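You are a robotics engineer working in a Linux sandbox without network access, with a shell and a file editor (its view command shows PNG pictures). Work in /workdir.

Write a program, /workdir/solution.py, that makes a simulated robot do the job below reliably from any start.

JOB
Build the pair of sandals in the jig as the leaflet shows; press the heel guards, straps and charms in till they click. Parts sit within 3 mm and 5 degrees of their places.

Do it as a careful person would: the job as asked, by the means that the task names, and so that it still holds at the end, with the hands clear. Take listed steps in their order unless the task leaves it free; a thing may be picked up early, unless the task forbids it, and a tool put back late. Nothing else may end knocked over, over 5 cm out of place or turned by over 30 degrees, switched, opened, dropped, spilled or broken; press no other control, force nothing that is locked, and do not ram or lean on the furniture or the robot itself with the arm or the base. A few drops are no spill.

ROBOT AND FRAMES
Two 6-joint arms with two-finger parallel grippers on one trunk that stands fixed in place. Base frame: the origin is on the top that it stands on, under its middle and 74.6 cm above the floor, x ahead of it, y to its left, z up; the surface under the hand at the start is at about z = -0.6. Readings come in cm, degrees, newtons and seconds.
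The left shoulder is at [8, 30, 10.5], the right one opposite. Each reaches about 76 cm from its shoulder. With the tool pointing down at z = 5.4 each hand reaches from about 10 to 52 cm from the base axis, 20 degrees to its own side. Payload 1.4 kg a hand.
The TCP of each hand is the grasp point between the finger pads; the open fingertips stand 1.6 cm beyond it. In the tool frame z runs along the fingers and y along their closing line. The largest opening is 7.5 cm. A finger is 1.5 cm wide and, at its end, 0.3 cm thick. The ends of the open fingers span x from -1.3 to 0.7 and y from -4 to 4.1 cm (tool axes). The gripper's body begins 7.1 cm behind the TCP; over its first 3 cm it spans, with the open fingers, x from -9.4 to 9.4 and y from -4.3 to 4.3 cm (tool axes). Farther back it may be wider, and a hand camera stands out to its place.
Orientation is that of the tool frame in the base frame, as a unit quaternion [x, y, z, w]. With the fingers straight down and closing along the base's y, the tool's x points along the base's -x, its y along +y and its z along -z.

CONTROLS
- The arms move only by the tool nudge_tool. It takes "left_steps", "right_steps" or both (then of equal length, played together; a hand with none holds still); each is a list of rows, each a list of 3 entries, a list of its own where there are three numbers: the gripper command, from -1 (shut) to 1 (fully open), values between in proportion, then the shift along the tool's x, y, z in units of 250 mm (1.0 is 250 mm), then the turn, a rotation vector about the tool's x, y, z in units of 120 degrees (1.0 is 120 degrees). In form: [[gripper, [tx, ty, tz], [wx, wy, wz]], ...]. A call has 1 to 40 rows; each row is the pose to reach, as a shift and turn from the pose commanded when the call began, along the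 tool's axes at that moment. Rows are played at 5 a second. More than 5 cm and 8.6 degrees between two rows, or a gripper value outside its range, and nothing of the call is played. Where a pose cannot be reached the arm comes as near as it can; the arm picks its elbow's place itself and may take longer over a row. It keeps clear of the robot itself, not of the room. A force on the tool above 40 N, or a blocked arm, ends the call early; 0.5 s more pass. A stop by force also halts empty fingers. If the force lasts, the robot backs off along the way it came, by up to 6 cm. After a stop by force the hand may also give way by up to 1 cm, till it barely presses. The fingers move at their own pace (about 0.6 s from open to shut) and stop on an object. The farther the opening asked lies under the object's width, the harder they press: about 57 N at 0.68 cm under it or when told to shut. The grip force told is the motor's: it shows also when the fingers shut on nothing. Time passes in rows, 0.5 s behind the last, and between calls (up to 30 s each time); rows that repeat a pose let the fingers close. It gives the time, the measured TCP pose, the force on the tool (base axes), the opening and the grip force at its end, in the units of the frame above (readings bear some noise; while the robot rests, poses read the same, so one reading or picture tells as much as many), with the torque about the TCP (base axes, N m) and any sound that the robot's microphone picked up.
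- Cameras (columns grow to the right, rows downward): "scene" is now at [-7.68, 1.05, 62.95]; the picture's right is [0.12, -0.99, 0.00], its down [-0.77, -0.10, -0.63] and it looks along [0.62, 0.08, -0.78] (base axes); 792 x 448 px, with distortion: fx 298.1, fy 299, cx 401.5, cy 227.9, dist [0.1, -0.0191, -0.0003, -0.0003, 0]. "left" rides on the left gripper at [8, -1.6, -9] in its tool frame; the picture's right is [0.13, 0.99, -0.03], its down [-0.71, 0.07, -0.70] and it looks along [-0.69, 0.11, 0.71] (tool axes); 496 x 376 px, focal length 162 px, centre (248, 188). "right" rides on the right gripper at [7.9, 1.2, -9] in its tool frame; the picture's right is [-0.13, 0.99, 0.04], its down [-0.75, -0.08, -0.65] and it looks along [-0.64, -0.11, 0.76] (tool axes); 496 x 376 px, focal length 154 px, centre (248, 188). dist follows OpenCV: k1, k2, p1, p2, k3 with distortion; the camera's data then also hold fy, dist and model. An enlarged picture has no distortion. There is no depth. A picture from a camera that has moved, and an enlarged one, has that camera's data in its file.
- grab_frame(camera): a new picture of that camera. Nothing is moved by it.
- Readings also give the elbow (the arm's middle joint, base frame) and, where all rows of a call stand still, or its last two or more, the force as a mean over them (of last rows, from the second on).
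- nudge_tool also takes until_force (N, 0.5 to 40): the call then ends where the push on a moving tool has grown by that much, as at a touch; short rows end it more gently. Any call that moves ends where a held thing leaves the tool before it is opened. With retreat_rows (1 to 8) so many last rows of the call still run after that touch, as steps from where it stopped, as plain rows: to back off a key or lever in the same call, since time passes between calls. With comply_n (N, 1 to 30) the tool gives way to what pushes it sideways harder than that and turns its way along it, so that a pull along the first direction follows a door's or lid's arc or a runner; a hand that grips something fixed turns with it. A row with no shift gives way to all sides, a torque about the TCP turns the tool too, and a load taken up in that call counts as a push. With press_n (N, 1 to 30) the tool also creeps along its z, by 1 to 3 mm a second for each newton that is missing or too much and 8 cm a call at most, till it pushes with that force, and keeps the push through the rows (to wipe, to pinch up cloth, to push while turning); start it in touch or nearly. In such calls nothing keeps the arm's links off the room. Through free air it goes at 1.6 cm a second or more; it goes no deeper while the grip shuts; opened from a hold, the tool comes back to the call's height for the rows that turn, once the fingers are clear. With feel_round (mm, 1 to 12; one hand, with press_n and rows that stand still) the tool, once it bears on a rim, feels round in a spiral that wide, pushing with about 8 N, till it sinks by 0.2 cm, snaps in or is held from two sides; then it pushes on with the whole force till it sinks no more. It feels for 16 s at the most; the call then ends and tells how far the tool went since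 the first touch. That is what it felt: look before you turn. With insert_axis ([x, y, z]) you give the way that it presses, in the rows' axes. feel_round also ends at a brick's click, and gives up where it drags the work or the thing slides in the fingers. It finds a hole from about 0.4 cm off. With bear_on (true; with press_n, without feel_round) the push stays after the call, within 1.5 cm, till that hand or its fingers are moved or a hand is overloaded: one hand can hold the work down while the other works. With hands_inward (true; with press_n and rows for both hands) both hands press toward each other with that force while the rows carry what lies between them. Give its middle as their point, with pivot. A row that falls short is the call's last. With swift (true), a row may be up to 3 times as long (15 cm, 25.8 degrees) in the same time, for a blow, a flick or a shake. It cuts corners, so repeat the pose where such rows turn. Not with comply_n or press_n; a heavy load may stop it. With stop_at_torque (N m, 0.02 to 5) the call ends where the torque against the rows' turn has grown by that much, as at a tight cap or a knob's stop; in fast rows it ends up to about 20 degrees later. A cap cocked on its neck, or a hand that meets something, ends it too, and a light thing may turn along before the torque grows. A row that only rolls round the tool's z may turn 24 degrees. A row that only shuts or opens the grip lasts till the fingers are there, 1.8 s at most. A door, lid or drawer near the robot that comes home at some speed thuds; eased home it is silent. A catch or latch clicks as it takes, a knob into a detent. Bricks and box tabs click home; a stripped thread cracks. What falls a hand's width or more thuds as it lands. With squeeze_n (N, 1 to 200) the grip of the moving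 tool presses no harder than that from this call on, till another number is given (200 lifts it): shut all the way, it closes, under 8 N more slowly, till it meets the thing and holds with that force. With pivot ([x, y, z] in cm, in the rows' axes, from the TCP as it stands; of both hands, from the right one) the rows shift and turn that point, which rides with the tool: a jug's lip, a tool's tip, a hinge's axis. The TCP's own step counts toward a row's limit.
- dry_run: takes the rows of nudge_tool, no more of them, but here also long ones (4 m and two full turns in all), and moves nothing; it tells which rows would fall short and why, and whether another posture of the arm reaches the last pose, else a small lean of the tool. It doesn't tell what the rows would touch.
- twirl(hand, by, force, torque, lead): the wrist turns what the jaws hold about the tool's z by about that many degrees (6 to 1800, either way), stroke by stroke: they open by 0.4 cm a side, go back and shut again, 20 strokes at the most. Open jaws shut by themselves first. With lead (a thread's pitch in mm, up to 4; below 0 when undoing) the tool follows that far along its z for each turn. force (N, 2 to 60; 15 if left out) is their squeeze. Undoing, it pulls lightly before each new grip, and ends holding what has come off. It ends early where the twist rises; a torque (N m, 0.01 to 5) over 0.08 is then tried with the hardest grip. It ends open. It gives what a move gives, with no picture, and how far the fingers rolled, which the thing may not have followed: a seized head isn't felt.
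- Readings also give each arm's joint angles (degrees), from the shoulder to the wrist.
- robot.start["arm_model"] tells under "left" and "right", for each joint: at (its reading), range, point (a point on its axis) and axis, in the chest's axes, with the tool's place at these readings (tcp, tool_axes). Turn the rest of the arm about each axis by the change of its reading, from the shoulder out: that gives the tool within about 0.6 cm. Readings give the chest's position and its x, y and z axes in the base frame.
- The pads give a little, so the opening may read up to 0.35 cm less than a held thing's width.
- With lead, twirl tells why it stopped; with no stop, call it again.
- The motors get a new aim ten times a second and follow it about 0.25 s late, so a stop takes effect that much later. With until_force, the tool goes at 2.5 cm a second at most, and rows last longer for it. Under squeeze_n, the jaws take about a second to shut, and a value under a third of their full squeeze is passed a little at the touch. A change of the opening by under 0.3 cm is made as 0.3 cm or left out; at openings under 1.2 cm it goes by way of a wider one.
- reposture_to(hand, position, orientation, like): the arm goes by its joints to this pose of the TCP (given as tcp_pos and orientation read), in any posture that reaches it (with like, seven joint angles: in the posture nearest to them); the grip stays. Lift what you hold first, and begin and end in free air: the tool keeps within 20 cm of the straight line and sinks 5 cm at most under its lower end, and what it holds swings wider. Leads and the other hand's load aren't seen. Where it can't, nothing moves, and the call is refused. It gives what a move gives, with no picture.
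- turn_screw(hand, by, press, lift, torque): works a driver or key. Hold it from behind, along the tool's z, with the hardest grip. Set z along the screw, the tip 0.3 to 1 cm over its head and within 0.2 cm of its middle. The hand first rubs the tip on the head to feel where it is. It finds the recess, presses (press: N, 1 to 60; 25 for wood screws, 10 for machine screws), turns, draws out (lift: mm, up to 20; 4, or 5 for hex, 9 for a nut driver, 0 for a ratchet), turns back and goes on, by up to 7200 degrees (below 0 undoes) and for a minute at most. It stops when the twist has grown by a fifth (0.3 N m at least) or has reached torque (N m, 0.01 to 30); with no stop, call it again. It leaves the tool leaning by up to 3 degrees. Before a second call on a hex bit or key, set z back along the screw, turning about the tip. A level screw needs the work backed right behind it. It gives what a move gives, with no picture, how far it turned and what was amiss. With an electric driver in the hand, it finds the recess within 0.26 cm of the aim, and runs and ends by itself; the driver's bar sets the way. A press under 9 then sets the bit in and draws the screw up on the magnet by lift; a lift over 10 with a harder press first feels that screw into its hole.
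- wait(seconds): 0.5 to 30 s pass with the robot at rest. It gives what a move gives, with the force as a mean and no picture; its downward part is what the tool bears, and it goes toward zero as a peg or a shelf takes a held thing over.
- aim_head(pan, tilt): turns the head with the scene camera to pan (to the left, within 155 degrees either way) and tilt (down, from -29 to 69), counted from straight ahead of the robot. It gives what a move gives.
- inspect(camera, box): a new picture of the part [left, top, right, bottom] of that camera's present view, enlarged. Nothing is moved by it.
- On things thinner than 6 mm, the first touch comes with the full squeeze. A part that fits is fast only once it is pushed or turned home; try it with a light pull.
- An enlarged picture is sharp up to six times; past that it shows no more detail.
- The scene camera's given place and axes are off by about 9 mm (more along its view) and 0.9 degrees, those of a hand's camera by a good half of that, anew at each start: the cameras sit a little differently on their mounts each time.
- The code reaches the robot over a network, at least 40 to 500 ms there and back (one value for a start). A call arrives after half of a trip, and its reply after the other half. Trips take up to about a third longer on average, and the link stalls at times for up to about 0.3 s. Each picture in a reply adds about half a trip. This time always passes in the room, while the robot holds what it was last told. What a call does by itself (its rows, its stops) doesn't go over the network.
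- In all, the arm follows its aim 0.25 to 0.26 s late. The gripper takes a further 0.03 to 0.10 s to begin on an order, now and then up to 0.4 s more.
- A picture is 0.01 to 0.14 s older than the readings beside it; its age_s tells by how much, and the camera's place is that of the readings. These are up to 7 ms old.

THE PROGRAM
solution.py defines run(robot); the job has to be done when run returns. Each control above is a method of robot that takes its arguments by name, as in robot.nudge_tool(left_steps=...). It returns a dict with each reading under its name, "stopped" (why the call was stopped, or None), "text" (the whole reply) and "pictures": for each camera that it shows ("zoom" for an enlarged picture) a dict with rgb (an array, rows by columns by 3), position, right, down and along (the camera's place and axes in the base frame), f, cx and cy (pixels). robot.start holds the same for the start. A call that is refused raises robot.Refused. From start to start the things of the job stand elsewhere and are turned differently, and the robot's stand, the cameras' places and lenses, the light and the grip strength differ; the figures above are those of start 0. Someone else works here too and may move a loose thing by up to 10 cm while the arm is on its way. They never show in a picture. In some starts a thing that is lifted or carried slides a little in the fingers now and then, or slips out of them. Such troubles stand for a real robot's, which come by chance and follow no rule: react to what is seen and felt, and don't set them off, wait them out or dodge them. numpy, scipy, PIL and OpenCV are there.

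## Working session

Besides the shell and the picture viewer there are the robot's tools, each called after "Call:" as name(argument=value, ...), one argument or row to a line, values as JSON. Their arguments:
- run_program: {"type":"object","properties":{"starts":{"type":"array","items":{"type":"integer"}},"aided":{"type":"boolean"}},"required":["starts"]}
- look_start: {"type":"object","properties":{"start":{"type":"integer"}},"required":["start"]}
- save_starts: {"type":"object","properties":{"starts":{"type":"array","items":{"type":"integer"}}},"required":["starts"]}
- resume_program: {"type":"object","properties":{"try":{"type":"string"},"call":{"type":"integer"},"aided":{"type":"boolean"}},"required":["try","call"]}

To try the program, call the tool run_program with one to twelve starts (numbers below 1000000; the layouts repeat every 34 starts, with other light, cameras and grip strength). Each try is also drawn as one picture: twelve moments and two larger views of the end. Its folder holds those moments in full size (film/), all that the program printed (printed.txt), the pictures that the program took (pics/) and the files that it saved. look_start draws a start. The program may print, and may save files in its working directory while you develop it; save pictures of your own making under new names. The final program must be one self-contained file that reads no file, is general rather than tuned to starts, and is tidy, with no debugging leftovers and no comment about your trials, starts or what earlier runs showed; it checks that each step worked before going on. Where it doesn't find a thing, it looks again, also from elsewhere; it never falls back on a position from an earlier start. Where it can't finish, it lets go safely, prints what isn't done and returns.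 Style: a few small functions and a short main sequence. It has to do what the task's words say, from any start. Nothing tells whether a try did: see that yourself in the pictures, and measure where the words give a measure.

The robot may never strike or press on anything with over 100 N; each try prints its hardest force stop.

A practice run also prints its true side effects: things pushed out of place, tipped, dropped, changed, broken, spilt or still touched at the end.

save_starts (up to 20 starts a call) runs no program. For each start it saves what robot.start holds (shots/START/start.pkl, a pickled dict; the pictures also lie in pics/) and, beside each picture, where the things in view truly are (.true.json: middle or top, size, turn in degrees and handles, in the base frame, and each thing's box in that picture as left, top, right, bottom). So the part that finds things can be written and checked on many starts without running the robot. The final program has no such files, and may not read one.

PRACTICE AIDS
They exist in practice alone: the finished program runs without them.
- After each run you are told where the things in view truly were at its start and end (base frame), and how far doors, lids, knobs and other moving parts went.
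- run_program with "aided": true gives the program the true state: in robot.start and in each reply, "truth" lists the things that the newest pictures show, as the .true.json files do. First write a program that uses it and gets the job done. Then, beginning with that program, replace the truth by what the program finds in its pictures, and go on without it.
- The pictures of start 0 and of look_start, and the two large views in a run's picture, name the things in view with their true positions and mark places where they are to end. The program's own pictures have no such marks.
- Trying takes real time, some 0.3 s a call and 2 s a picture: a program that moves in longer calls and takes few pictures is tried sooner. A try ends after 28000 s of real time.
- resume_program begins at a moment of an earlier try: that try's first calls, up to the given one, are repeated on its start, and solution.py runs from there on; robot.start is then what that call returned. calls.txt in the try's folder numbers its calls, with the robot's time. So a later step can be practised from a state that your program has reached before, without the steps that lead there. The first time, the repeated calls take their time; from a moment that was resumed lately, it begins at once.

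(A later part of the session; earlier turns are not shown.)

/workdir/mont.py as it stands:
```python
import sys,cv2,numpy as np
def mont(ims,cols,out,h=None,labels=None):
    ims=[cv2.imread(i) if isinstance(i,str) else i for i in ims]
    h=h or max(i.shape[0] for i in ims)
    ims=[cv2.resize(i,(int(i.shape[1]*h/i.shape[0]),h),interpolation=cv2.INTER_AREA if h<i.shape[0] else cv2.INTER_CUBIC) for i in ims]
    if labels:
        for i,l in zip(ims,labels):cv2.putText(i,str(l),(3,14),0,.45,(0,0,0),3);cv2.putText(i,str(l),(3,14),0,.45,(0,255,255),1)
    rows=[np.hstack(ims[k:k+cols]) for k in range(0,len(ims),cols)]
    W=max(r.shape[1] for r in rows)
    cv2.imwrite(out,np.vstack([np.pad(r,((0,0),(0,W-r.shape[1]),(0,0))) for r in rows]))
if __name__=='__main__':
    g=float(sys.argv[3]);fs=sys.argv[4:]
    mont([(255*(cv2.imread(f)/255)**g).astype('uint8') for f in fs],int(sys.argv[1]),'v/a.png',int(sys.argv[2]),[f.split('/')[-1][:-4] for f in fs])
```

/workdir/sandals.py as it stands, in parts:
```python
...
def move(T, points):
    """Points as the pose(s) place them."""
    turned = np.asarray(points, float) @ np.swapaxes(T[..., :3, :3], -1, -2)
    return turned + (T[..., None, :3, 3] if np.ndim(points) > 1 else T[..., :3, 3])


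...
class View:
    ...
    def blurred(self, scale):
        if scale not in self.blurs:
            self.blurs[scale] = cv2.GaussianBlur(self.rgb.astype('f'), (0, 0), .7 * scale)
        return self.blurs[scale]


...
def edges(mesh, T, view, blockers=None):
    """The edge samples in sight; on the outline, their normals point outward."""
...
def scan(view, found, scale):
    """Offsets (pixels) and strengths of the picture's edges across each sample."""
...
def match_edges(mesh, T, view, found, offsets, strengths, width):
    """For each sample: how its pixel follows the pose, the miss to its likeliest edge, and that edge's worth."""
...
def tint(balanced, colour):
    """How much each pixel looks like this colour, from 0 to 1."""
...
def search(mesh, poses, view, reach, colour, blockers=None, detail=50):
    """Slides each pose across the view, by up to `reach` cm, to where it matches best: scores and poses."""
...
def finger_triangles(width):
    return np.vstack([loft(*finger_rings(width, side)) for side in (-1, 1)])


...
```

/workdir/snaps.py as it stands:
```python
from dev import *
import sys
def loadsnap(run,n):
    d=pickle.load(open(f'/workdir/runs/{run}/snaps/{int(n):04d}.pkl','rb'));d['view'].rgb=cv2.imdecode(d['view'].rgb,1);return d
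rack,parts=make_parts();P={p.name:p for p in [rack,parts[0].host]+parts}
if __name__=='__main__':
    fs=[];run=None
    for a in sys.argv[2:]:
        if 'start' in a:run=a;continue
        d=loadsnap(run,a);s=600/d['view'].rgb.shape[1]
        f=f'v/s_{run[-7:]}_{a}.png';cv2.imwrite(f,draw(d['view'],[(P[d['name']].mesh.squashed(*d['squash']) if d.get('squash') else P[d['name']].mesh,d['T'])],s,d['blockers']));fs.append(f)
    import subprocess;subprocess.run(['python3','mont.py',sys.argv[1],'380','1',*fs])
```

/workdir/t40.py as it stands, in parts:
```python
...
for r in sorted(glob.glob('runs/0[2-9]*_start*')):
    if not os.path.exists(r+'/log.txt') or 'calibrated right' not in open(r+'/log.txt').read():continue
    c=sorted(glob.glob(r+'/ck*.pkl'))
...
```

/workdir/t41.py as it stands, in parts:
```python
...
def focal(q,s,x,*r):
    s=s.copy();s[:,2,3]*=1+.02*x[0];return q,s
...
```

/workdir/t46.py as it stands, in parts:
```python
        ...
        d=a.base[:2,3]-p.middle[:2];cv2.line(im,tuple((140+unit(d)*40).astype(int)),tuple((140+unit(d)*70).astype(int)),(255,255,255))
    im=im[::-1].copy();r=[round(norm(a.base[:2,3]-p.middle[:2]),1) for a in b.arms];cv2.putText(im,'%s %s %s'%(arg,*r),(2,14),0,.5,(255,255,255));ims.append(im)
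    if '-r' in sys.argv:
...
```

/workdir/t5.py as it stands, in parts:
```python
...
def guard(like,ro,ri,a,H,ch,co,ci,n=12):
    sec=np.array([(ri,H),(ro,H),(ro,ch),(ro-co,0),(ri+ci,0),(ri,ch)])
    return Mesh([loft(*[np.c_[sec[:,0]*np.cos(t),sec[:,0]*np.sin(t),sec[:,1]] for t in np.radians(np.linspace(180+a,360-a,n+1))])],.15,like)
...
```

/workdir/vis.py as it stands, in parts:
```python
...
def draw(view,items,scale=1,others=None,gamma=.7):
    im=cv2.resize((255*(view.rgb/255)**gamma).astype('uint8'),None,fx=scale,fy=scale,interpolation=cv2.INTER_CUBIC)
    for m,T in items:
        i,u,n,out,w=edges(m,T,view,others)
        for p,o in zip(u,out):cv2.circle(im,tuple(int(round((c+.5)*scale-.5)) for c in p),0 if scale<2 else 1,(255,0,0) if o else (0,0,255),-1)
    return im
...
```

View /workdir/v/a.png

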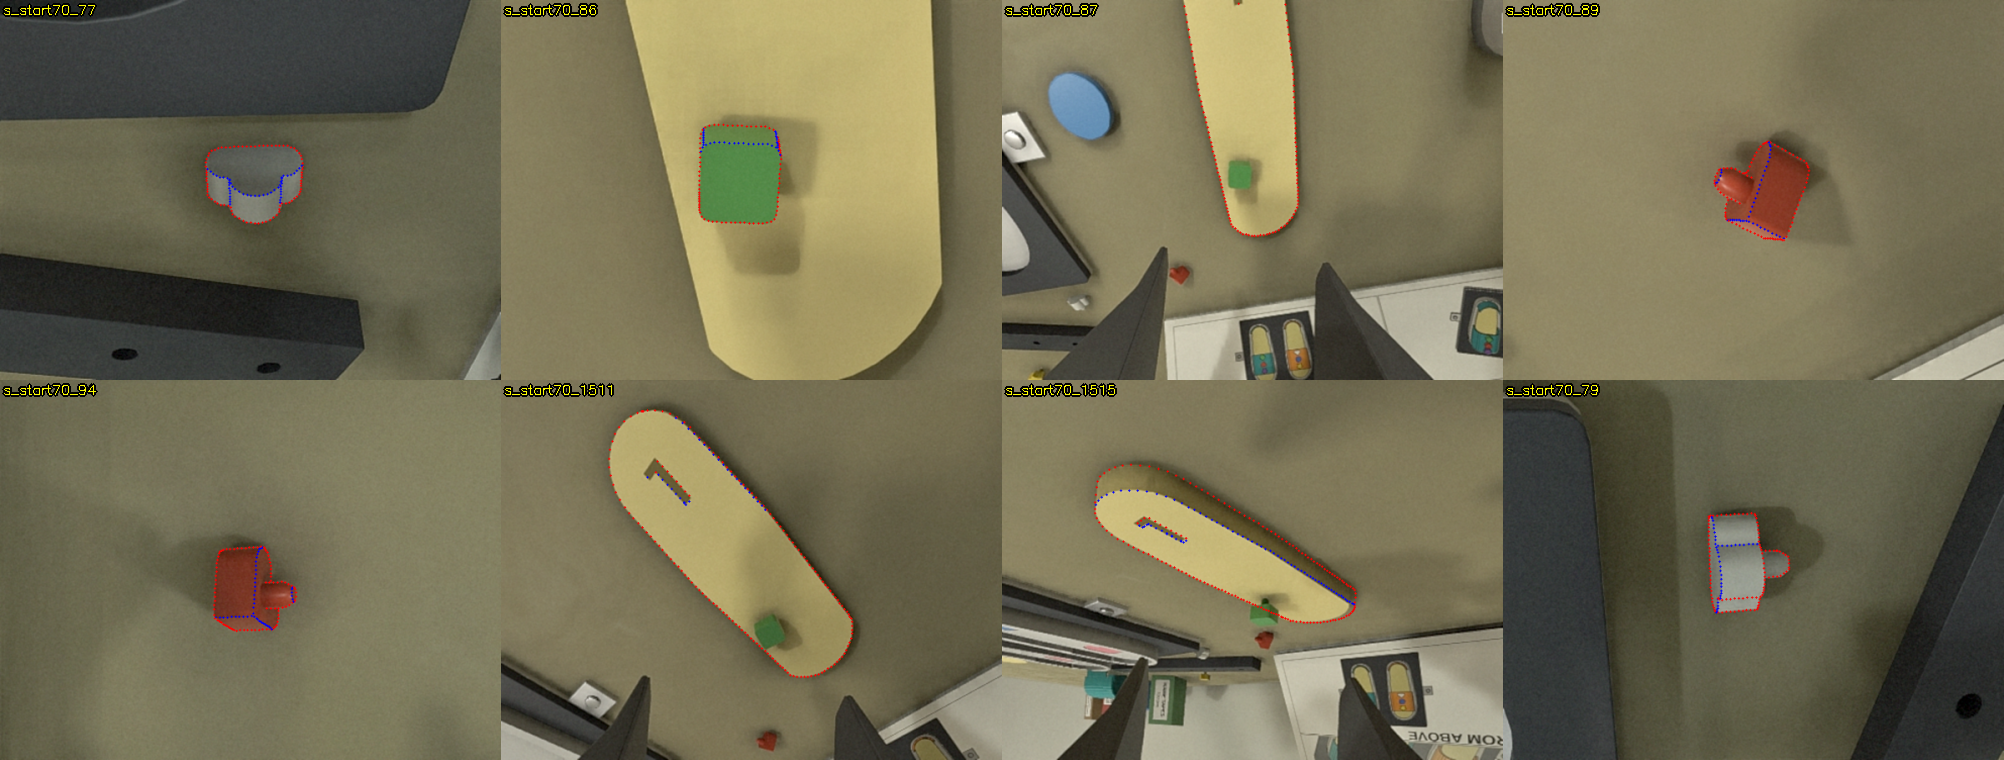

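```bash
cd /workdir && export OPENBLAS_NUM_THREADS=1; cat > t47.py <<'E'
from snaps import *
import re
def comps(d):
    p=P[d['name']];v=d['view'];T=d['T'];fing=move(d['tool'],finger_triangles(d['width']))
    pixel=p.mesh.size*v.focal[0]/norm(T[:3,3]-v.T[:3,3])/50;sc=max(1,.3*pixel)
    f=edges(p.mesh,T,v,fing)
    if len(f.index)<6:return 0,0,0,0
    r=match_edges(p.mesh,T,v,f,*scan(v,f,sc),.7*sc);w=r[:,8];o=f.outline
    s=search(p.mesh,T[None],v,0,p.colour,fing)[0][0]
    px=(f.pixels-f.normals*3*sc)[o].round().astype(int).clip(0,v.size-1)
    col=tint(v.blurred(sc)[px[:,1],px[:,0]]/v.white,p.colour).mean()
    return s,w@r[:,7]/w.sum(),w[o]@r[o,7]/w[o].sum(),col
if __name__=='__main__':
    rows=[]
    for run in sorted(glob.glob('runs/046*')):
        seen=set()
        for l in open(run+'/log.txt'):
            m=re.match(r'(\d+) \S+ +recognise .* -> (.*?) (-?[\d.]+) \[',l)
            if m and float(m[3])<.62:
                d=loadsnap(run[5:],m[1]);key=(d['name'],*(d['T'][:2,3]//2),*(d['view'].T[:3,3]//4))
                if key in seen:continue
                seen.add(key);rows.append((run[5:],m[1],d['name'],float(m[3]),*comps(d)))
    rows.sort(key=lambda r:-r[6]);pickle.dump(rows,open('/tmp/rows.pkl','wb'));ims=[]
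    for r in rows:
        d=loadsnap(r[0],r[1]);im=draw(d['view'],[(P[d['name']].mesh,d['T'])],400/d['view'].rgb.shape[1],None);im=cv2.resize(im,(160,130),interpolation=cv2.INTER_AREA)
        cv2.putText(im,'%s %s %s'%(r[0][-2:],r[1],r[2].split()[1][:4]),(2,12),0,.42,(0,255,255));cv2.putText(im,' '.join('%d'%(100*x) for x in r[4:]),(2,125),0,.5,(0,255,255));ims.append(im)
    ims+=[0*ims[0]]*(-len(ims)%11);cv2.imwrite('v/a.png',np.vstack([np.hstack(ims[i:i+11]) for i in range(0,len(ims),11)]));print(len(rows))
E
python3 t47.py
```

```text
80
```

View /workdir/v/a.png

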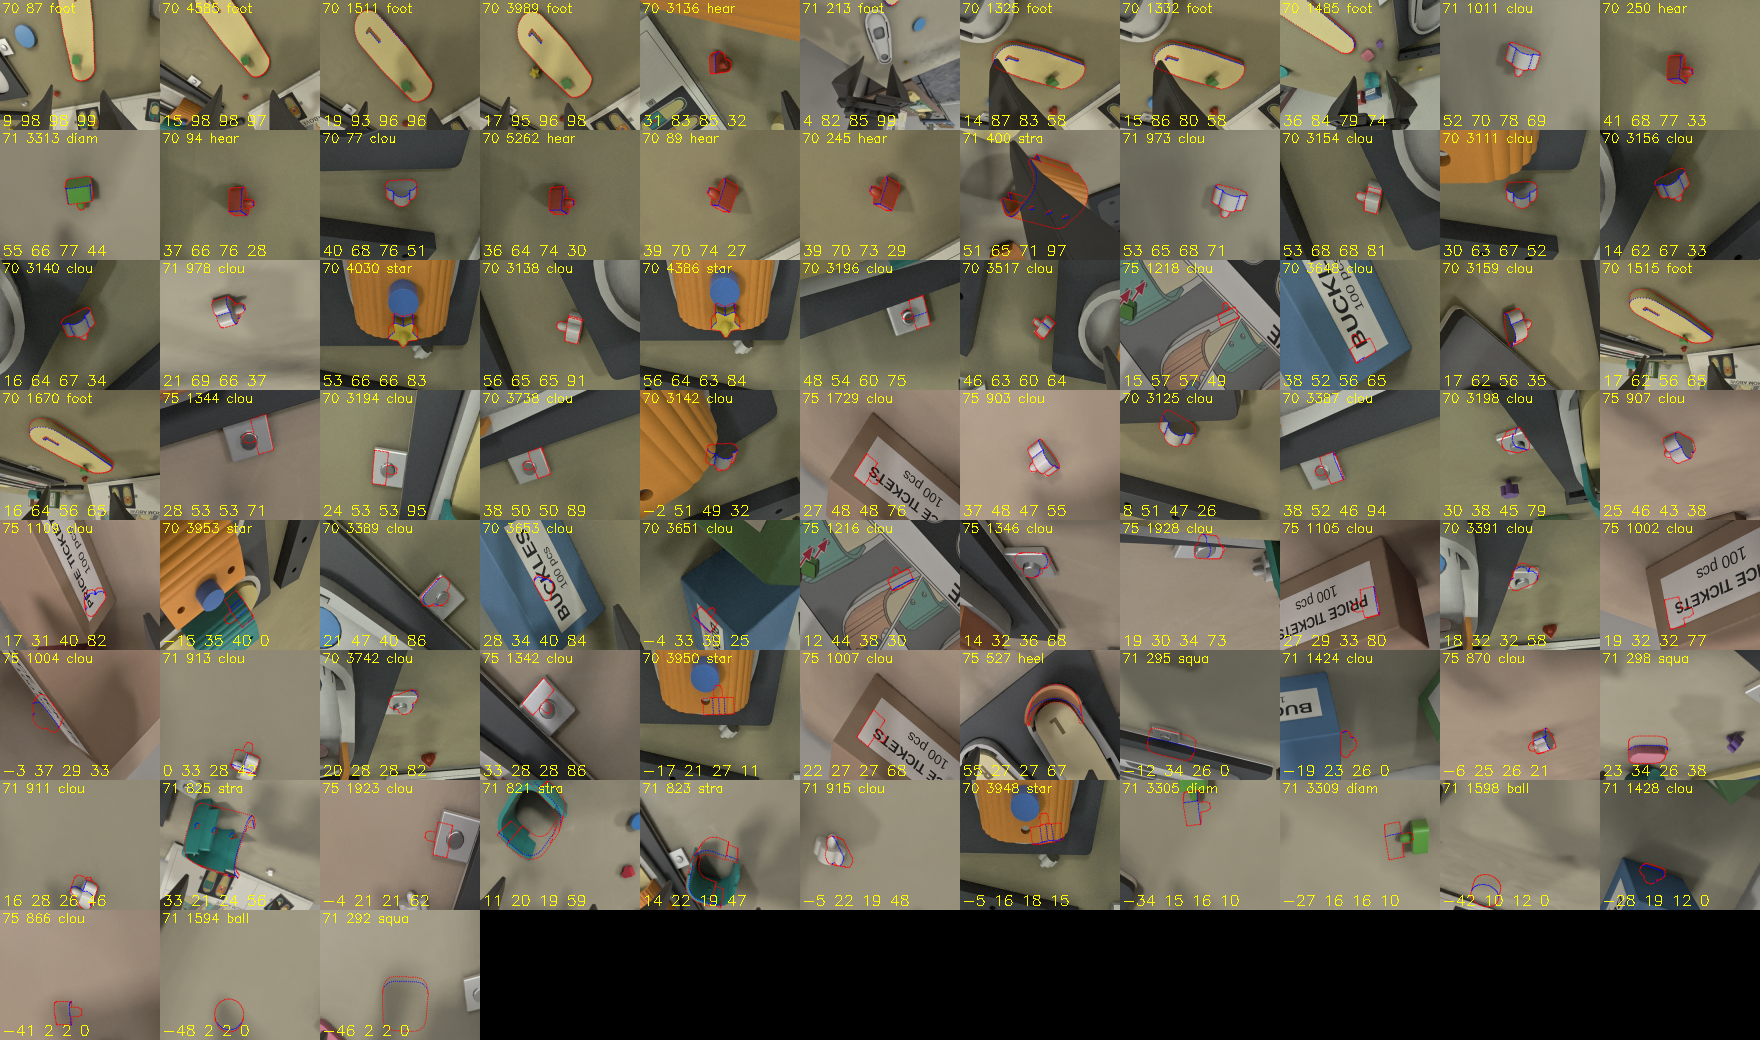

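```bash
cd /workdir && export OPENBLAS_NUM_THREADS=1; ./L 046_start70 | awk '$1>2735&&$1<2771 || $1>2917&&$1<2958'; ./L 046_start71 | awk '$1>440&&$1<462 || $1>525&&$1<575|| $1>645&&$1<666'; python3 snaps.py 5 046_start70 2743 2745 2751 2931 2952 2949 046_start71 540 661 664 2>&1 | tail -1; ls runs/046_start70/snaps | awk '$1>"2735"&&$1<"2760"' | xargs
```

```text
2738 refit right sole .54 [-.13 .06 .04 -.47 .04 -.29]
2739 refit right footbed .84 [.04 -.04 -.05 1.45 -.46 -.]
2739 misfit right footbed .06 .16 .0 clicked False
2739 == orange guard real 2899 cpu 443
2741 rec orange guard .95 [-.27 -.31 .5 -.18 1.36 .54] tilt 89.94 low -.1
2741 aside orange guard right 10.02 None [22.31 -11.2] tilt 90.0 .0 tool 48.35 42.0 lean 0 w 4.89 5.99
2744 refit orange guard .67 [.1 -. -.12 1.7 6.39 -.06]
2745 felt inf
2747 gripped orange guard width .26 of 4.89 force 8.9 [-.01 .01 -.02 .09 -.02 .01]
2749 TROUBLE orange guard the fingers missed the orange guard
2751 rec orange guard .93 [.41 -3.84 -.03 -12.57 3.43 -178.64] tilt 90.08 low -.18
2751 aside orange guard right 9.26 None [20.42 -14.41] tilt 90.0 .0 tool 48.35 42.0 lean 0 w 4.89 5.99
2754 refit orange guard .74 [.21 -.11 -.16 .52 3.45 -.09]
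2755 felt inf
2757 gripped orange guard width .2 of 4.89 force 19.7 [-.24 .45 .45 1.41 .19 .68]
2759 TROUBLE orange guard the fingers missed the orange guard
2761 rec orange guard .93 [1.07 -.36 -.44 -1.43 -1.8 -1.26] tilt 89.92 low -.11
2761 aside orange guard right 9.52 None [22.44 -13.55] tilt 90.0 .0 tool 48.35 42.0 lean 0 w 4.89 5.99
2764 refit orange guard .72 [.21 -.01 -.15 .57 3.46 -.1]
2765 felt inf
2767 gripped orange guard width .26 of 4.89 force 9.3 [.01 .29 .32 .87 .41 .26]
2769 TROUBLE orange guard the fingers missed the orange guard
2919 rec teal guard .92 [3.85 -.01 -.34 -.04 -1.79 179.75] tilt 89.96 low .09
2919 aside teal guard right 9.61 None [-24.68 -15.64] tilt 90.04 179.82 tool 47.96 41.82 lean 0 w 4.89 5.99
2922 refit teal guard .69 [-.25 .27 .05 -.31 -.05 -.38]
2923 felt inf
2928 gripped teal guard width 3.59 of 4.89 force .0 [-.05 -.03 -.01 -.16 .2 -.05]
2930 refit teal guard .29 [-.05 -.01 .14 .14 3.54 1.23]
2931 refit teal guard .34 [.11 -.04 -.26 -8.69 -61.3 -8.77]
2931 TROUBLE teal guard the teal guard does not sit in the hand as it should
2936 rec teal guard .95 [.19 -.96 -.15 10.65 -1.56 1.62] tilt 89.96 low .02
2936 aside teal guard right 11.29 None [30.26 -17.75] tilt 90.0 179.82 tool 48.35 41.82 lean 0 w 4.89 5.99
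2939 refit teal guard .73 [-.21 .11 . 3.36 -.51 -.38]
2940 felt inf
2945 gripped teal guard width .32 of 4.89 force 9.8 [.03 -.01 . -.02 -.01 -.02]
2947 TROUBLE teal guard the fingers missed the teal guard
2949 rec teal guard .86 [3.92 .88 .12 -.11 -1.74 176.76] tilt 89.82 low .11
2949 aside teal guard right 11.06 None [23.95 -15.88] tilt 90.0 179.82 tool 48.35 41.82 lean 0 w 4.89 5.99
2952 refit teal guard .12 [.29 -.51 .22 -2.6 -.7 -1.02]
2952 TROUBLE teal guard the teal guard has moved
2954 rec teal guard .86 [3.51 -.67 .1 -5.2 -23.86 -178.3] tilt 89.8 low .09
2954 aside teal guard right 11.14 None [30.11 -17.89] tilt 90.0 179.82 tool 48.35 41.82 lean 0 w 4.89 5.99
2957 refit teal guard .34 [-.03 -.51 .22 -2.1 -3.08 -4.06]
2957 TROUBLE teal guard the teal guard has moved
441 depth .47 [-.03 -.01 -.48 -.3 -.06 .21]
445 refit right sole .56 [.08 -.05 .04 -.46 .24 .08]
446 refit right footbed .73 [-.05 .08 -.11 1.03 2.02 -.09]
446 misfit right footbed .08 .1 .07 clicked False
446 == orange guard real 682 cpu 45
448 rec orange guard .89 [1.93 -2.73 -.12 1.16 .99 -179.92] tilt 89.69 low -.01
448 aside orange guard left 11.77 None [-40.21 -17.21] tilt 90.31 179.82 tool 35.7 53.82 lean 0 w 4.89 5.99
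451 refit orange guard .88 [.07 -.06 -.07 -1.18 .97 -.2]
452 felt inf
456 gripped orange guard width .29 of 4.89 force 8.7 [.12 -.07 .18 -.37 -.37 .32]
458 TROUBLE orange guard the fingers missed the orange guard
460 rec orange guard .91 [-.95 -1.26 -.29 6.16 -6.64 1.19] tilt 90.24 low -.17
460 aside orange guard left 11.03 None [-31.92 -20.38] tilt 90.0 179.82 tool 42.43 47.82 lean 0 w 4.89 5.99
526 refit left sole .67 [-.03 .01 .05 -.17 .51 .23]
527 refit orange guard .59 [.08 -.03 .15 -.37 -1.27 -.07]
527 misfit orange guard .12 .21 .08 clicked True
527 == teal guard real 815 cpu 53
530 rec teal guard .9 [-.07 -.05 -.01 1.16 .05 .02] tilt 90.28 low -.06
530 aside teal guard left 12.51 None [-31.98 -10.23] tilt 90.0 179.82 tool 36.53 53.82 lean 0 w 4.89 5.99
534 refit teal guard .82 [.07 .2 -.03 -2.81 .7 .08]
535 felt inf
537 gripped teal guard width 3.61 of 4.89 force .0 [.14 -.04 .11 .14 -.04 -.15]
539 refit teal guard .09 [-.18 .05 -.01 .46 4.11 2.47]
540 refit teal guard .38 [.21 .16 -2.24 13.66 -.26 -22.46]
540 TROUBLE teal guard the teal guard does not sit in the hand as it should
546 rec teal guard .9 [3.89 -.49 -.17 3.04 7.52 172.26] tilt 89.86 low -.11
546 aside teal guard right 12.88 None [25.43 12.99] tilt 90.0 90.0 tool 8.95 8.95 lean 0 w 4.89 5.99
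549 refit teal guard .66 [.12 .04 -.03 -2.02 .66 -.25]
550 felt inf
552 gripped teal guard width 4.22 of 4.89 force 8.7 [-.05 -.1 -. -.01 -.14 .37]
554 refit teal guard .59 [-.02 . -.09 -1.46 .74 .4]
554 put teal guard None .63 lean .0 grasp off [.04 .04 -.1 1.47 .02 .45]
556 refit teal guard .64 [-. . . -.44 .22 .15]
561 rec teal guard .93 [-.03 -.07 -.03 2.26 -1.76 -.31] tilt 89.94 low -.04
561 aside teal guard right 8.96 None [23.37 -8.2] tilt 90.0 .0 tool 42.43 48.0 lean 0 w 4.89 5.99
564 refit teal guard .54 [-.03 -.06 -.06 2.18 -2.38 -.22]
565 felt inf
568 TEXT stopped in row 3 (right hand): the held thing left the tool; the commanded pose is now the measured one
568 STOP stopped in row 3 (right hand): the held thing left the tool; the commanded pose is now the measured one [22.3 -25.98 155.62 8.11 9.3 -7.] [22.38 -25.67 155.25 8.
569 gripped teal guard width .59 of 4.89 force 4.1 [-.13 .26 .28 .94 .48 -.3]
571 TROUBLE teal guard the fingers missed the teal guard
573 rec teal guard .94 [-.58 -.01 -.34 -1.18 .33 -4.53] tilt 89.86 low -.08
573 aside teal guard right 9.26 None [23.4 -8.99] tilt 90.0 .0 tool 42.43 48.0 lean 0 w 4.89 5.99
648 rec teal guard .89 [.21 .81 -3.5 -155.35 -89.19 1.] tilt 1.19 low .04
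648 aside teal guard left 16.37 None [-34.4 -13.7] tilt 180.0 90.0 tool 48.0 42.43 lean 0 w 4.89 5.99
651 refit teal guard .59 [-.06 .21 -.02 .09 .89 1.12]
652 felt inf
657 gripped teal guard width .26 of 4.89 force 9.4 [-.08 .16 .09 .37 .32 .]
659 TROUBLE teal guard the fingers missed the teal guard
661 rec teal guard .89 [1.06 -2.12 -3.65 171.95 52.15 -2.66] tilt .83 low -.01
661 aside teal guard left 15.5 None [-32.83 -15.68] tilt 180.0 90.0 tool 48.0 42.43 lean 0 w 4.89 5.99
664 refit teal guard .44 [-.09 .09 . .31 .49 .72]
664 TROUBLE teal guard the teal guard has moved
FileNotFoundError: [Errno 2] No such file or directory: '/workdir/runs/046_start70/snaps/2743.pkl'
2738.pkl 2739.pkl 2741.pkl 2744.pkl 2751.pkl 2754.pkl
```

```bash
cd /workdir && cat src/8_grasps.py
```

```text
# ------------------------------------------------------------------ choosing grasps

# By kind: squeeze (N), force that presses it home (N), height of the approach, how far short of its seat it is let go
Handling = namedtuple('Handling', 'squeeze force rise short')
HANDLING = {'sole': Handling(14, 6, 2.4, 0), 'cushion': Handling(9, 6, 1.8, .5), 'footbed': Handling(10, 6, 1.8, .27),
            'guard': Handling(6, 34, 3.4, .5), 'strap': Handling(6, 34, 2.4, .4), 'charm': Handling(200, 34, 2.2, 0)}
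# Where on the pads a part may sit: x in the tool's frame, distance from the tip, cost
PADS = [(.07, .75, 0), (.07, .42, .2), (.07, .28, .5), (.4, .23, 1), (-.3, .23, 1)]
Grasps = namedtuple('Grasps', 'pose width opening cost')
Place = namedtuple('Place', 'host T cost lean is_seat', defaults=(0, 0, False))
Move = namedtuple('Move', 'cost arm grasp width opening place')


def opposite_sides(outline, z, step):
    """Pinches across an outline that will not slip."""
    for angle in np.arange(0, 180, step):
        R = turn('z', angle)[:2, :2]
        along, aside = (outline @ R).T
        a, b = aside[along > along.max() - .03], aside[along < along.min() + .03]
        skew = max(a.min() - b.max(), b.min() - a.max(), 0) / np.ptp(along)
        if skew < .4:
            centre = R @ ((along.max() + along.min()) / 2, (a.mean() + b.mean()) / 2)
            yield (*centre, z), angle, np.ptp(along), 8 * skew + .7 * (max(np.ptp(a), np.ptp(b)) < .25 * np.ptp(along)) + np.ptp(along) / 2


def pinches(part):
    """Where the fingers may close on a part: the point between them, their direction about z, the width and a cost."""
    top, outline = part.mesh.hull[:, 2].max(), part.mesh.hull[:, :2]
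    if part.kind == 'charm':
        return list(opposite_sides(outline, .47, 9))
    if part.kind == 'cushion':
        return list(opposite_sides(outline, top - .1, 15))
    if part.kind == 'footbed':
        return [((0, y, top - .15), 0, 4.9, abs(y - .5) / 3) for y in (-1, .5, 2, 3.5)]
    if part.kind == 'sole':
        sides = [[np.interp(y, *side[np.argsort(side[:, 1])].T[::-1]) for side in (outline[outline[:, 0] < 0], outline[outline[:, 0] > 0])]
                 for y in (-1, -2.5, -4)]
        return [(((a + b) / 2, y, -.4), 0, b - a, -y / 4) for y, (a, b) in zip((-1, -2.5, -4), sides)]
    if part.kind == 'guard':
        return [((0, -.44, top / 2 + z), 0, 4.89, abs(z) / 2) for z in (-1, 0, 1)] + [((0, -.85, top / 2), 0, 4.89, 3)]
    return [((0, .3, 2.3), 0, 5.84, 4), ((0, 0, top - 1), 90, 5.6, 0)]


def make_grasps(points, pitches, pads, margins):
    """Poses of the tool in a part's frame."""
    rows = [(pose(point) @ turn('z', angle + flip) @ turn('y', 180 + pitches) @ pose((-x, 0, depth - TIP)),
             width, min(WIDEST, width + 2 * margin), cost + pad_cost + 4 * (margins[0] - margin))
            for (point, angle, width, cost), flip, (x, depth, pad_cost), margin in itertools.product(points, (-90, 90), pads, margins)]
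    poses, *others = zip(*rows)
    return Grasps(np.concatenate(poses), *(np.repeat(column, len(pitches)) for column in others))


def grasps_of(part):
    most = 42 if len(part.rests) == 1 else 180
    return make_grasps(pinches(part), np.arange(-most, min(most + 1, 180), 6.), PADS[part.kind == 'charm':], (.55, .3))


def workable(arm, places, grasps, costs, room, rise, enough=np.inf):
    """Adds to the costs, by place and grasp, what it takes to get the hand there; infinite where that cannot be done."""
    downward, sideways = (places[:, 2, :3] @ grasps.pose[:, :3, axis].T for axis in (2, 1))
    pairs = RANDOM.permutation(np.argwhere(np.isfinite(costs) & (downward < -.5) & (abs(sideways) < .35)))[:20000]
    i, k = pairs.T
    T, totals = places[i] @ grasps.pose[k], np.full(costs.shape, np.inf)
    q = arm.joints(np.array([T, lift(rise) @ T]))
    slack = arm.leeway(q).min(0)
    cost = costs[i, k] + 4 * (1 + downward[i, k]) + 4 * abs(sideways[i, k]) + (10 - slack).clip(0) / 5
    order = np.flatnonzero(slack > 3)
    order = order[np.argsort(cost[order])]
    for first in range(0, len(order), 200):
        n = order[first:first + 200]
        fingers = move(T[n], finger_points(grasps.opening[k[n]]))
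        free = np.minimum(room.headroom(room.fine, fingers), room.headroom(room.wide, move(T[n], BODY)) - .2)
        crowding = (.3 - room.headroom(room.wide, fingers)).clip(0, .5)
        good = free > .09
        good[good] = arm_is_clear(arm, q[:, n[good]], room).all(0)
        totals[i[n], k[n]] = np.where(good, cost[n] + 4 * (.3 - free).clip(0) + crowding, np.inf)
        if np.isfinite(totals).sum() >= enough:
            break
    return totals


def leaning(T, axis, lean):
    """The pose, tipped about one of its own axes."""
    return T @ pose(R=spin(np.multiply.outer(lean, axis)))


def ways_to_take(arm, part, T, room):
    grasps = grasps_of(part)
    costs = workable(arm, T[None], grasps, grasps.cost[None] + norm(T[:3, 3] - arm.base[:3, 3]) / 30, room, HANDLING[part.kind].rise)[0]
    return Grasps(*(column[np.isfinite(costs)] for column in grasps._replace(cost=costs)))


def moves(arms, part, T, places, room):
    """For the places that the part can be taken to from the pose T: the best move to each, the cheapest first."""
    _, poses, place_costs, leans, is_seat = map(np.array, zip(*places))
    found = []
    for arm in arms:
        grasps = ways_to_take(arm, part, T, room)
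        if len(grasps.pose):
            too_narrow = np.outer(is_seat, abs(grasps.pose[:, 0, 1]) > .7) & (part.kind == 'strap')  # squeezed across, it misses its slots
            costs = np.where(too_narrow, np.inf, place_costs[:, None] + grasps.cost)
            costs = workable(arm, leaning(poses, (1., 0, 0), leans), grasps, costs, room, HANDLING[part.kind].rise, 400)
            found += [Move(row[k], arm, grasps.pose[k], grasps.width[k], grasps.opening[k], place)
                      for place, row, k in zip(places, costs, costs.argmin(1)) if np.isfinite(row[k])]
    return sorted(found, key=lambda option: option.cost)


def seat_places(part):
    seats = part.seats[(tilt(part.seats) < 90) | (part.kind == 'guard' and not part.turned_over)]
    return [Place(part.host, lift(HANDLING[part.kind].short) @ T, is_seat=True) for T in seats]


def awkwardness(part, poses):
    """How far these poses are turned from the part's seat."""
    between = inv(part.seat @ part.symmetry[:1 if part.turned_over else None])[:, None] @ poses
    turned = np.degrees(np.arccos(((np.trace(between[..., :3, :3], axis1=-2, axis2=-1) - 1) / 2).clip(-1, 1)))
    return (tilt(between) / 15 + turned / 90).min(0)


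def table_places(part, arms, room):
    """Free places on the table, in front of the robot, where the part may be laid down."""
    spots = Chart(TABLE[0] + 10, (TABLE[1, 0] - 10, 20), 4).points().reshape(-1, 3) + (*RANDOM.uniform(-2, 2, 2), 0)
    clearance = Room.chart.lookup(ndimage.distance_transform_edt(room.fine == 0), spots) * Room.chart.step
    reach = np.min([abs(norm((spots - arm.base[:3, 3])[:, :2], axis=1) - 32) for arm in arms], 0)
    costs = reach / 8 + norm(spots, axis=1) / 25 + (11 - clearance).clip(0) / 3
    good = np.flatnonzero((clearance > 3) & (move(inv(arms[0].stand), spots)[:, 0] > 14))
    chosen = good[np.argsort(costs[good] + RANDOM.uniform(0, 1, len(good)))[:20]]
    rests = [alike for rest in part.rests for alike in sorted(part.symmetry[:, :3, :3] @ rest, key=part.T[2, :3].dot)[:2]]
    turns = orientations(np.unique(np.round(rests, 6), axis=0), folds(1), 30) @ pose(-part.mesh.middle)
    turns[:, 2, 3] -= move(turns, part.mesh.hull)[..., 2].min(1)
    poses = (pose(spots[chosen])[:, None] @ turns).reshape(-1, 4, 4)
    samples = part.mesh.points[::len(part.mesh.points) // 60] - part.mesh.middle
    footprint = part.mesh.middle + np.vstack([samples * .4, samples + .5 * unit(samples)])
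    free = Room.chart.lookup(room.wide, move(poses, footprint)).max(1) == 0
    costs = np.repeat(costs[chosen], len(turns)) + awkwardness(part, poses) + RANDOM.uniform(2, 3, len(poses))
    return [Place(None, T, cost) for T, cost in zip(poses[free], costs[free])]


def hole_places(part, host, charms):
    """The free holes of the rack or a strap, where a charm can stand while the hand takes a new hold."""
    holes = move(host.T, ring(RACK_HOLES, RACK_HEIGHT) if host.kind == 'rack' else [part.seat[:3, 3]])
    holes = [hole for hole in holes if all(other.distance_to([hole]) > .8 for other in charms)]
    poses = [pose(hole) @ turn('z', angle) for hole, angle in itertools.product(holes, range(0, 360, 15))]
    return [Place(host, T, awkwardness(part, T)[0] + RANDOM.uniform()) for T in poses]


def resting_places(bench, part, room):
    places = table_places(part, bench.arms, room)
    if part.kind == 'charm' and part.host.placed:
        places += hole_places(part, part.host, [other for other in bench.loose() if other is not part])
    return places


def first_move(bench, part, T, room, count):
    """The first of so many moves that take the part from the pose T to its seat, if there are such."""
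    places = resting_places(bench, part, room) if count > 1 else seat_places(part)
    for option in moves(bench.arms, part, T, places, room)[:6]:
        if count == 1 or first_move(bench, part, option.place.T, room, count - 1):
            return option


def best_shove(bench, part):
    """A push that brings a part nearer to where it can be grasped: the arm, its tool's first pose, and its step."""
    without, outline, foot = bench.room(part), ring(part.outline, 0), move(part.T, part.mesh.hull)[:, 2].min()
    rim = np.linspace(outline, np.roll(outline, 1, 0), 8).reshape(-1, 3) + (0, 0, foot + .55)
    starts, steps, costs = [], [], []
    for way, share, length in itertools.product(ring(circle(1, 24), 0), (.2, .5, .8), (2.5, 5)):
        aside = np.cross(way, rim)[:, 2]
        met = rim[abs(aside - aside.min() - share * np.ptp(aside)) < .6]
        if without.headroom(without.fine, rim + way * np.linspace(.5, length, 8)[:, None, None]).min() > .45:
            ends = part.middle + np.outer((0, length), way)
            before, after = np.min([abs(norm((ends - arm.base[:3, 3])[:, :2], axis=1) - 32) for arm in bench.arms], 0)
            starts.append(met[np.argmin(met @ way)] - 1.2 * way)
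            steps.append(length * way)
            costs.append(3 * (after - before) - length + RANDOM.uniform(0, 3))
    grasps = make_grasps([((0, 0, 0), way, 0, 0) for way in range(0, 180, 10)], np.arange(-42., 43, 6), [(.07, 0, 0)], (0,))
    grasps = grasps._replace(pose=grasps.pose @ lift(TIP) @ turn('x', RANDOM.choice((-17, 0, 17), len(grasps.pose))) @ lift(-TIP))
    starts, steps, rise = np.reshape(starts, (-1, 3)), np.reshape(steps, (-1, 3)), HANDLING[part.kind].rise
    totals = []
    for arm in bench.arms:
        total = workable(arm, pose(starts), grasps, np.add.outer(costs, grasps.cost), bench.room(), rise, 2000)
        for share in (1, .5):
            total = np.where(workable(arm, pose(starts + share * steps), grasps, total, without, .5) < np.inf, total, np.inf)
        totals.append(total)
    if not np.isfinite(totals).any():
        return []
    which, i, k = np.unravel_index(np.argmin(totals), np.shape(totals))
    return [(bench.arms[which], pose(starts[i]) @ grasps.pose[k], steps[i])]
```

```bash
cd /workdir && export OPENBLAS_NUM_THREADS=1; python3 snaps.py 5 046_start70 2744 2754 2930 2949 2952 046_start71 539 554 564 661 664 2>&1 | tail -1; grep -n -i -B1 -A12 "def guard" src/2_parts.py; grep -n "'guard'" src/2_parts.py; python3 - <<'E'
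import glob,re
for r in sorted(glob.glob('/workdir/runs/04[1-6]*/log.txt')):
    L=open(r).read().split('\n')
    for i,l in enumerate(L):
        m=re.search(r'(aside|direct) \w+ heel guard.*tilt (\S+) (\S+) tool (\S+) (\S+)',l)
        if m:last=l.split()[0],m[1][0],*('%.0f'%float(x) for x in m.groups()[1:])
        m=re.search(r'gripped \w+ heel guard width (\S+) .*force (\S+)',l)
        if m and not('70' in r and 2770<int(last[0])<2917):print(r[-10:-8],*last,'w',m[1],m[2],'BAD' if any('TROUBLE' in x for x in L[i:i+4]) else '',end=' | ')
E
```

```text
42-
43:def guard_mesh():
44-    section = np.array([(2.215, GUARD_HEIGHT), (2.485, GUARD_HEIGHT), (2.485, 0), (2.215, 0)])
45-    return Mesh([loft(*[np.c_[np.outer(section[:, 0], way), section[:, 1]] for way in arc(1, 190.2, 349.8, 13)])], .15)
46-
47-
48-def strap_mesh():
49-    ways = np.vstack([(1, 0), arc(1, 0, 90, 7)])
50-    half = np.vstack([(2.92, 1.24), ways[1:] * (2, 1.96) + (.92, STRAP_HEIGHT - 1.96)])
51-    outer = np.vstack([half, mirror(half)])
52-    inner = outer - .36 * np.vstack([ways, mirror(ways)])
53-    band = loft(*[np.array([(o[0], -2.8, o[1]), (o[0], 2.8, o[1]), (i[0], 2.8, i[1]), (i[0], -2.8, i[1])]) for o, i in zip(outer, inner)])
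54-    tabs = [prism(rounded(.33, 3.98, .01, 2) + (x, .4), 0, 1.241) for x in (-2.735, 2.735)]
55-    holes = [cavity(circle(.265, 12, (0, y)), STRAP_HEIGHT - .005, STRAP_HEIGHT) for y in (-1.9, 0, 1.9)]
122:        self.rests = stable_rests(mesh, symmetry) if kind in ('guard', 'strap', 'charm') else [np.array([0, 0, -1.])]
172:                  Part(colour + ' heel guard', 'guard', guard_mesh(), colour, either_end, sole, pose((0, -5.63, -1.26)), 1.26),
181:    parts.sort(key=lambda part: ('sole', 'cushion', 'footbed', 'guard', 'strap', 'charm').index(part.kind))
t7 475 a 90 90 12 6 w 4.38 3.8  | t7 517 a 90 0 43 48 w 4.19 5.2  | t7 534 d 0 0 18 18 w 4.64 1.5  | 70 2741 a 90 0 48 42 w 0.26 8.9 BAD | 70 2751 a 90 0 48 42 w 0.2 19.7 BAD | 70 2761 a 90 0 48 42 w 0.26 9.3 BAD | 70 2919 a 90 180 48 42 w 3.59 0.0 BAD | 70 2936 a 90 180 48 42 w 0.32 9.8 BAD | 71 448 a 90 180 36 54 w 0.29 8.7 BAD | 71 460 a 90 180 42 48 w 4.03 5.5  | 71 476 a 180 180 0 0 w 3.98 6.3  | 71 494 d 180 180 0 0 w 4.6 1.3  | 71 530 a 90 180 37 54 w 3.61 0.0 BAD | 71 546 a 90 90 9 9 w 4.22 8.7  | 71 561 a 90 0 42 48 w 0.59 4.1 BAD | 71 573 a 90 0 42 48 w 4.31 2.3  | 71 589 d 0 0 0 0 w 4.73 0.9  | 71 629 a 179 180 1 0 w 4.88 7.5  | 71 648 a 180 90 48 42 w 0.26 9.4 BAD | 75 372 a 90 180 42 48 w 3.35 0.0 BAD | 75 383 a 90 90 7 7 w 4.02 6.6  | 75 401 a 90 0 42 48 w 4.0 7.1  | 75 417 d 0 0 18 18 w 4.63 1.1  | 75 447 d 21 0 9 12 w 4.72 0.9  | 75 477 a 167 90 43 36 w 4.7 0.3 BAD | 75 495 a 159 90 21 48 w 4.72 1.1 BAD | 75 510 a 152 90 15 48 w 4.72 0.8 BAD | 75 542 a 150 90 13 48 w 4.72 1.1 BAD | 75 559 a 147 90 15 42 w 4.72 0.8  | 75 578 a 90 0 42 48 w 0.2 9.1 BAD | 75 591 a 90 0 42 48 w 0.2 26.1 BAD | 75 604 a 90 0 42 48 w 0.27 9.4 BAD | 75 617 a 90 0 42 48 w 4.33 3.1  | 75 636 d 0 0 18 18 w 4.72 0.8  | 75 679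 a 90 0 48 42 w 0.2 28.5 BAD | 75 694 a 90 0 42 48 w 4.26 10.6  | 75 714 d 0 0 0 0 w 4.72 1.3  | 
```

View /workdir/v/a.png

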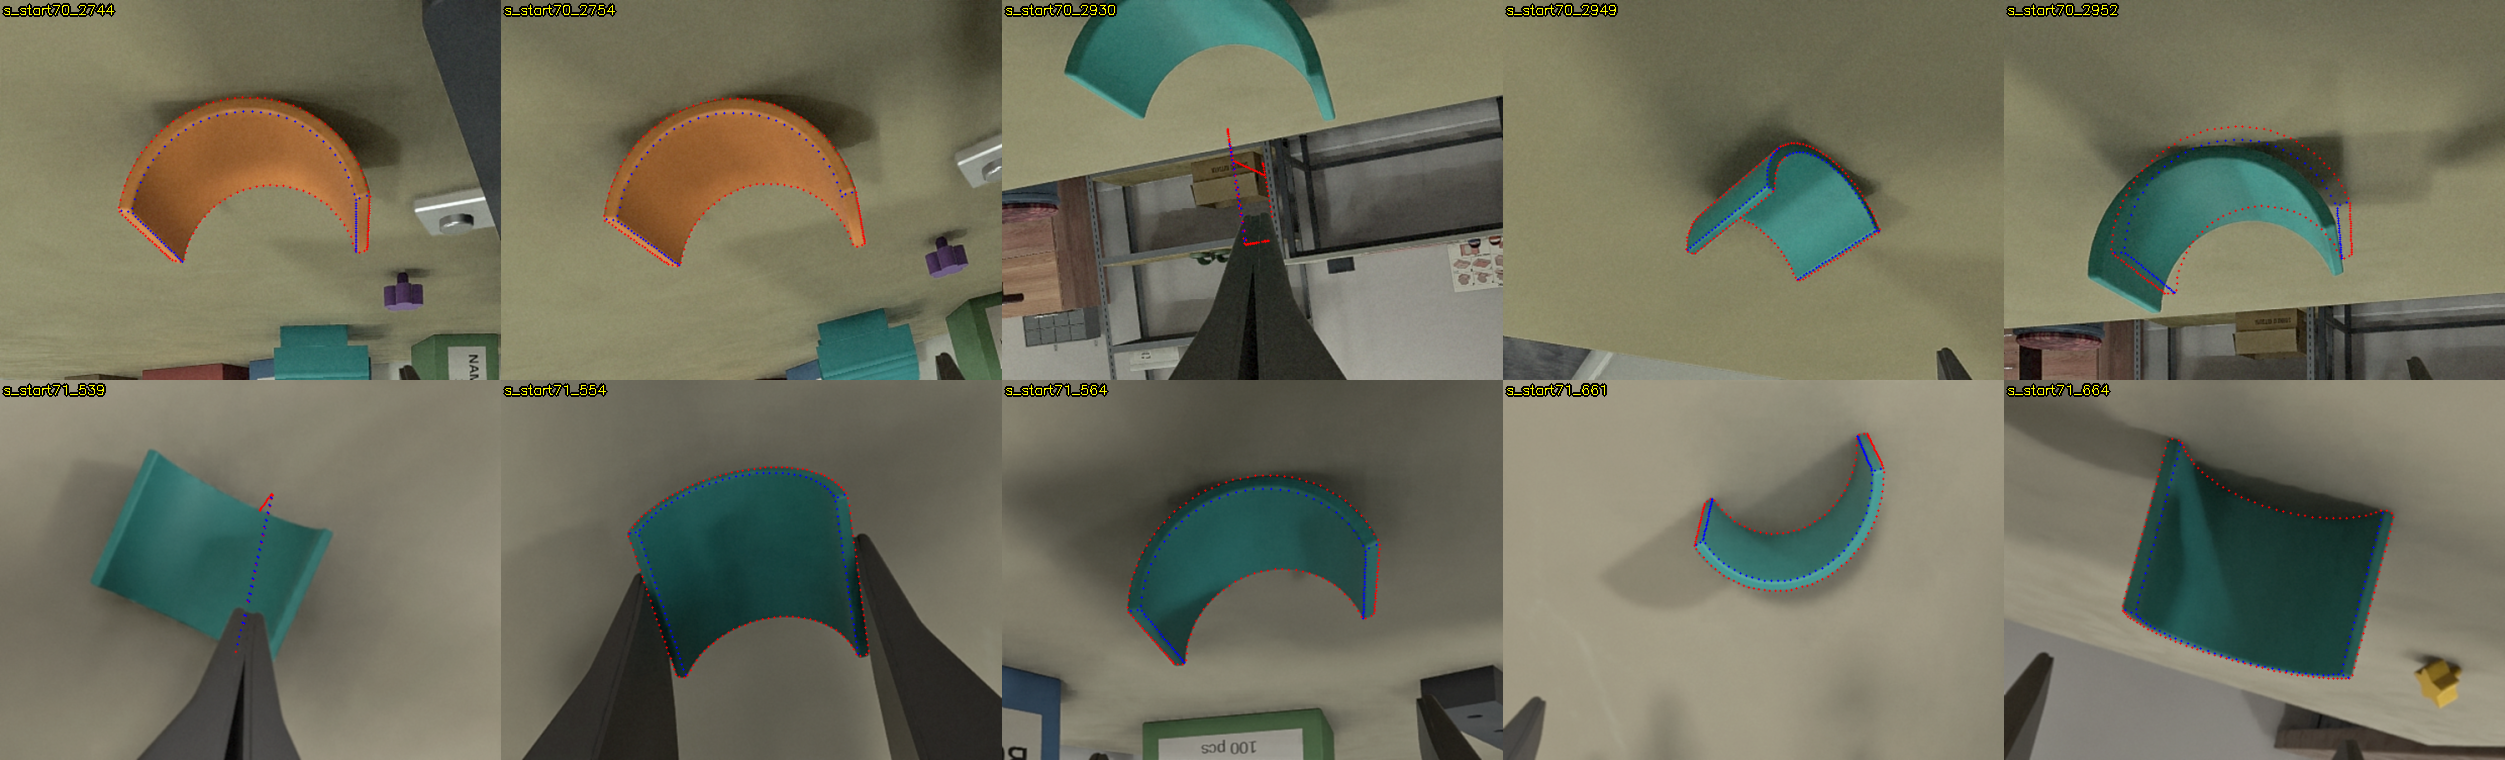

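```bash
cd /workdir && export OPENBLAS_NUM_THREADS=1; W=330 ./L 046_start70 "refit\|felt" | awk '$1>1296&&$1<1305 || $1>1425&&$1<1432'; ./L 046_start74 | awk '$1>74&&$1<122' | grep -v "refit\|felt"; ./L 046_start75 | awk '$1>416&&$1<446'; python3 snaps.py 5 046_start74 $(ls runs/046_start74/snaps | cut -c1-4| awk '$1>100&&$1<122' | xargs)  2>&1 | tail -1
```

```text
1297 rec purple flower .8 [-.04 -.13 .22 .36 -.4 -.13] tilt 1.19 low .1
1298 rec right square .84 [.03 -.05 .09 -.23 .06 -.44] tilt .47 low .02
1298 == left sole real 1322 cpu 201
1301 rec left sole .88 [.05 .19 .01 -.74 -3.31 .28] tilt 1.49 low -.1
1303 TEXT right hand out of reach, approached as far as the arm can: row 14 (row 14: the arm would meet the other arm; short by 3.2 cm and 4.0 degrees)
1303 STOP None [78.11 26.49 54.3 79.11 32.3 28.89] [77.08 61.65 30.33 78.58 34.01 66.53]
1304 TROUBLE left sole the arm fell short
1427 misfit left round .03 .19 .0 clicked False
1427 == left square real 1519 cpu 213
1429 rec left square .92 [.18 .03 -.13 -.68 -.85 .18] tilt 1.0 low -.19
1429 direct left square right 4.81 sole [-5. 3.18] tilt .0 .0 tool .0 .0 lean 0 w 2.97 4.07
1430 TEXT right hand out of reach, approached as far as the arm can: row 8 (row 8: the arm would meet the robot's body; short by .4 cm and 7.0 degrees)
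1430 STOP None [69.61 -15.9 134.78 65.49 .82 -33.51] [76.22 -19.1 141.09 62.43 .29 -56.38]
1431 TROUBLE left square the arm fell short
77 calibrated right [.28 .32 .2 .55 .8 .64] [168. 162.5 149.]
80 touch right .04 [-.12 .39 .47]
83 rec white cloud .7 [.07 .19 -.18 -.43 -.61 .46] tilt 90.41 low -.14
84 rec teal strap .78 [-.05 -.15 .27 .09 .55 .19] tilt .3 low -.03
86 rec blue ball .96 [-.24 .03 -.1 .24 .63 2.31] tilt .94 low -.26
89 rec yellow star .94 [.17 .11 -.07 .1 -.53 .39] tilt .49 low -.16
91 rec green diamond .84 [.23 .26 -.19 .34 .5 2.82] tilt .25 low -.36
93 rec red heart .72 [.15 .46 -.72 -.13 -.71 -.53] tilt 45.5 low .27
96 rec purple flower .89 [-.16 .08 .15 .54 .56 .14] tilt .98 low .02
96 == left sole real 134 cpu 24
99 rec left sole 1.08 [-.42 .4 -.47 1.43 1.98 -.66] tilt 2.28 low -.33
99 aside red heart right 12.7 None [50.85 -8.1] tilt 46.72 .0 tool 15.93 36.0 lean 0 w 1.57 2.17
110 gripped red heart width 1.3 of 1.57 force 49.7 [.02 .04 .01 .03 .02 -.07]
113 TROUBLE left sole the red heart does not sit in the hand as it should
119 rec left sole 1.06 [. .04 -.15 .89 2.28 .12] tilt 2.44 low -.29
121 rec red heart .67 [.22 .03 .04 20.75 41.72 -17.81] tilt 92.87 low .0
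121 TROUBLE left sole no hand gets at the red heart
417 rec orange guard .81 [.05 .06 .02 .65 -.09 -.08] tilt .66 low -.0
417 direct orange guard right 2.07 sole [-5. -5.63] tilt .0 .0 tool 18.0 18.0 lean 0 w 4.89 5.99
420 refit orange guard .76 [.07 .11 -.05 .01 .8 -.38]
421 felt inf
424 TEXT stopped in row 3 (right hand): the held thing left the tool; the commanded pose is now the measured one
424 STOP stopped in row 3 (right hand): the held thing left the tool; the commanded pose is now the measured one [15.87 18.68 105.57 65.9 -16.77 -109.91] [15.76 18.63 105
425 gripped orange guard width 4.63 of 4.89 force 1.1 [.11 .05 . .02 .03 -.1]
427 refit orange guard .67 [-.16 -.05 -.15 -.09 -1.13 .73]
427 put orange guard left sole .26 lean .0 grasp off [.03 .08 -.21 .81 -1.08 .45]
431 refit orange guard .7 [.02 .02 -.03 -.11 -.27 -.16]
432 refit left sole .63 [.02 .03 -.17 -.09 -.48 .11]
436 depth -.0 [-.07 .14 .01 .39 .65 .02]
437 depth .6 [.19 -.15 -.61 -.73 -.61 .21]
441 refit left sole .56 [-.04 -.05 -.12 .21 -.33 .44]
442 refit orange guard .55 [-.07 -.29 .97 -17.75 .12 3.3]
442 misfit orange guard .33 1.72 3.4 clicked False
442 TROUBLE orange guard the orange guard is not in its seat
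445 refit left sole .47 [-.11 .14 .07 -.35 -.37 .65]
```

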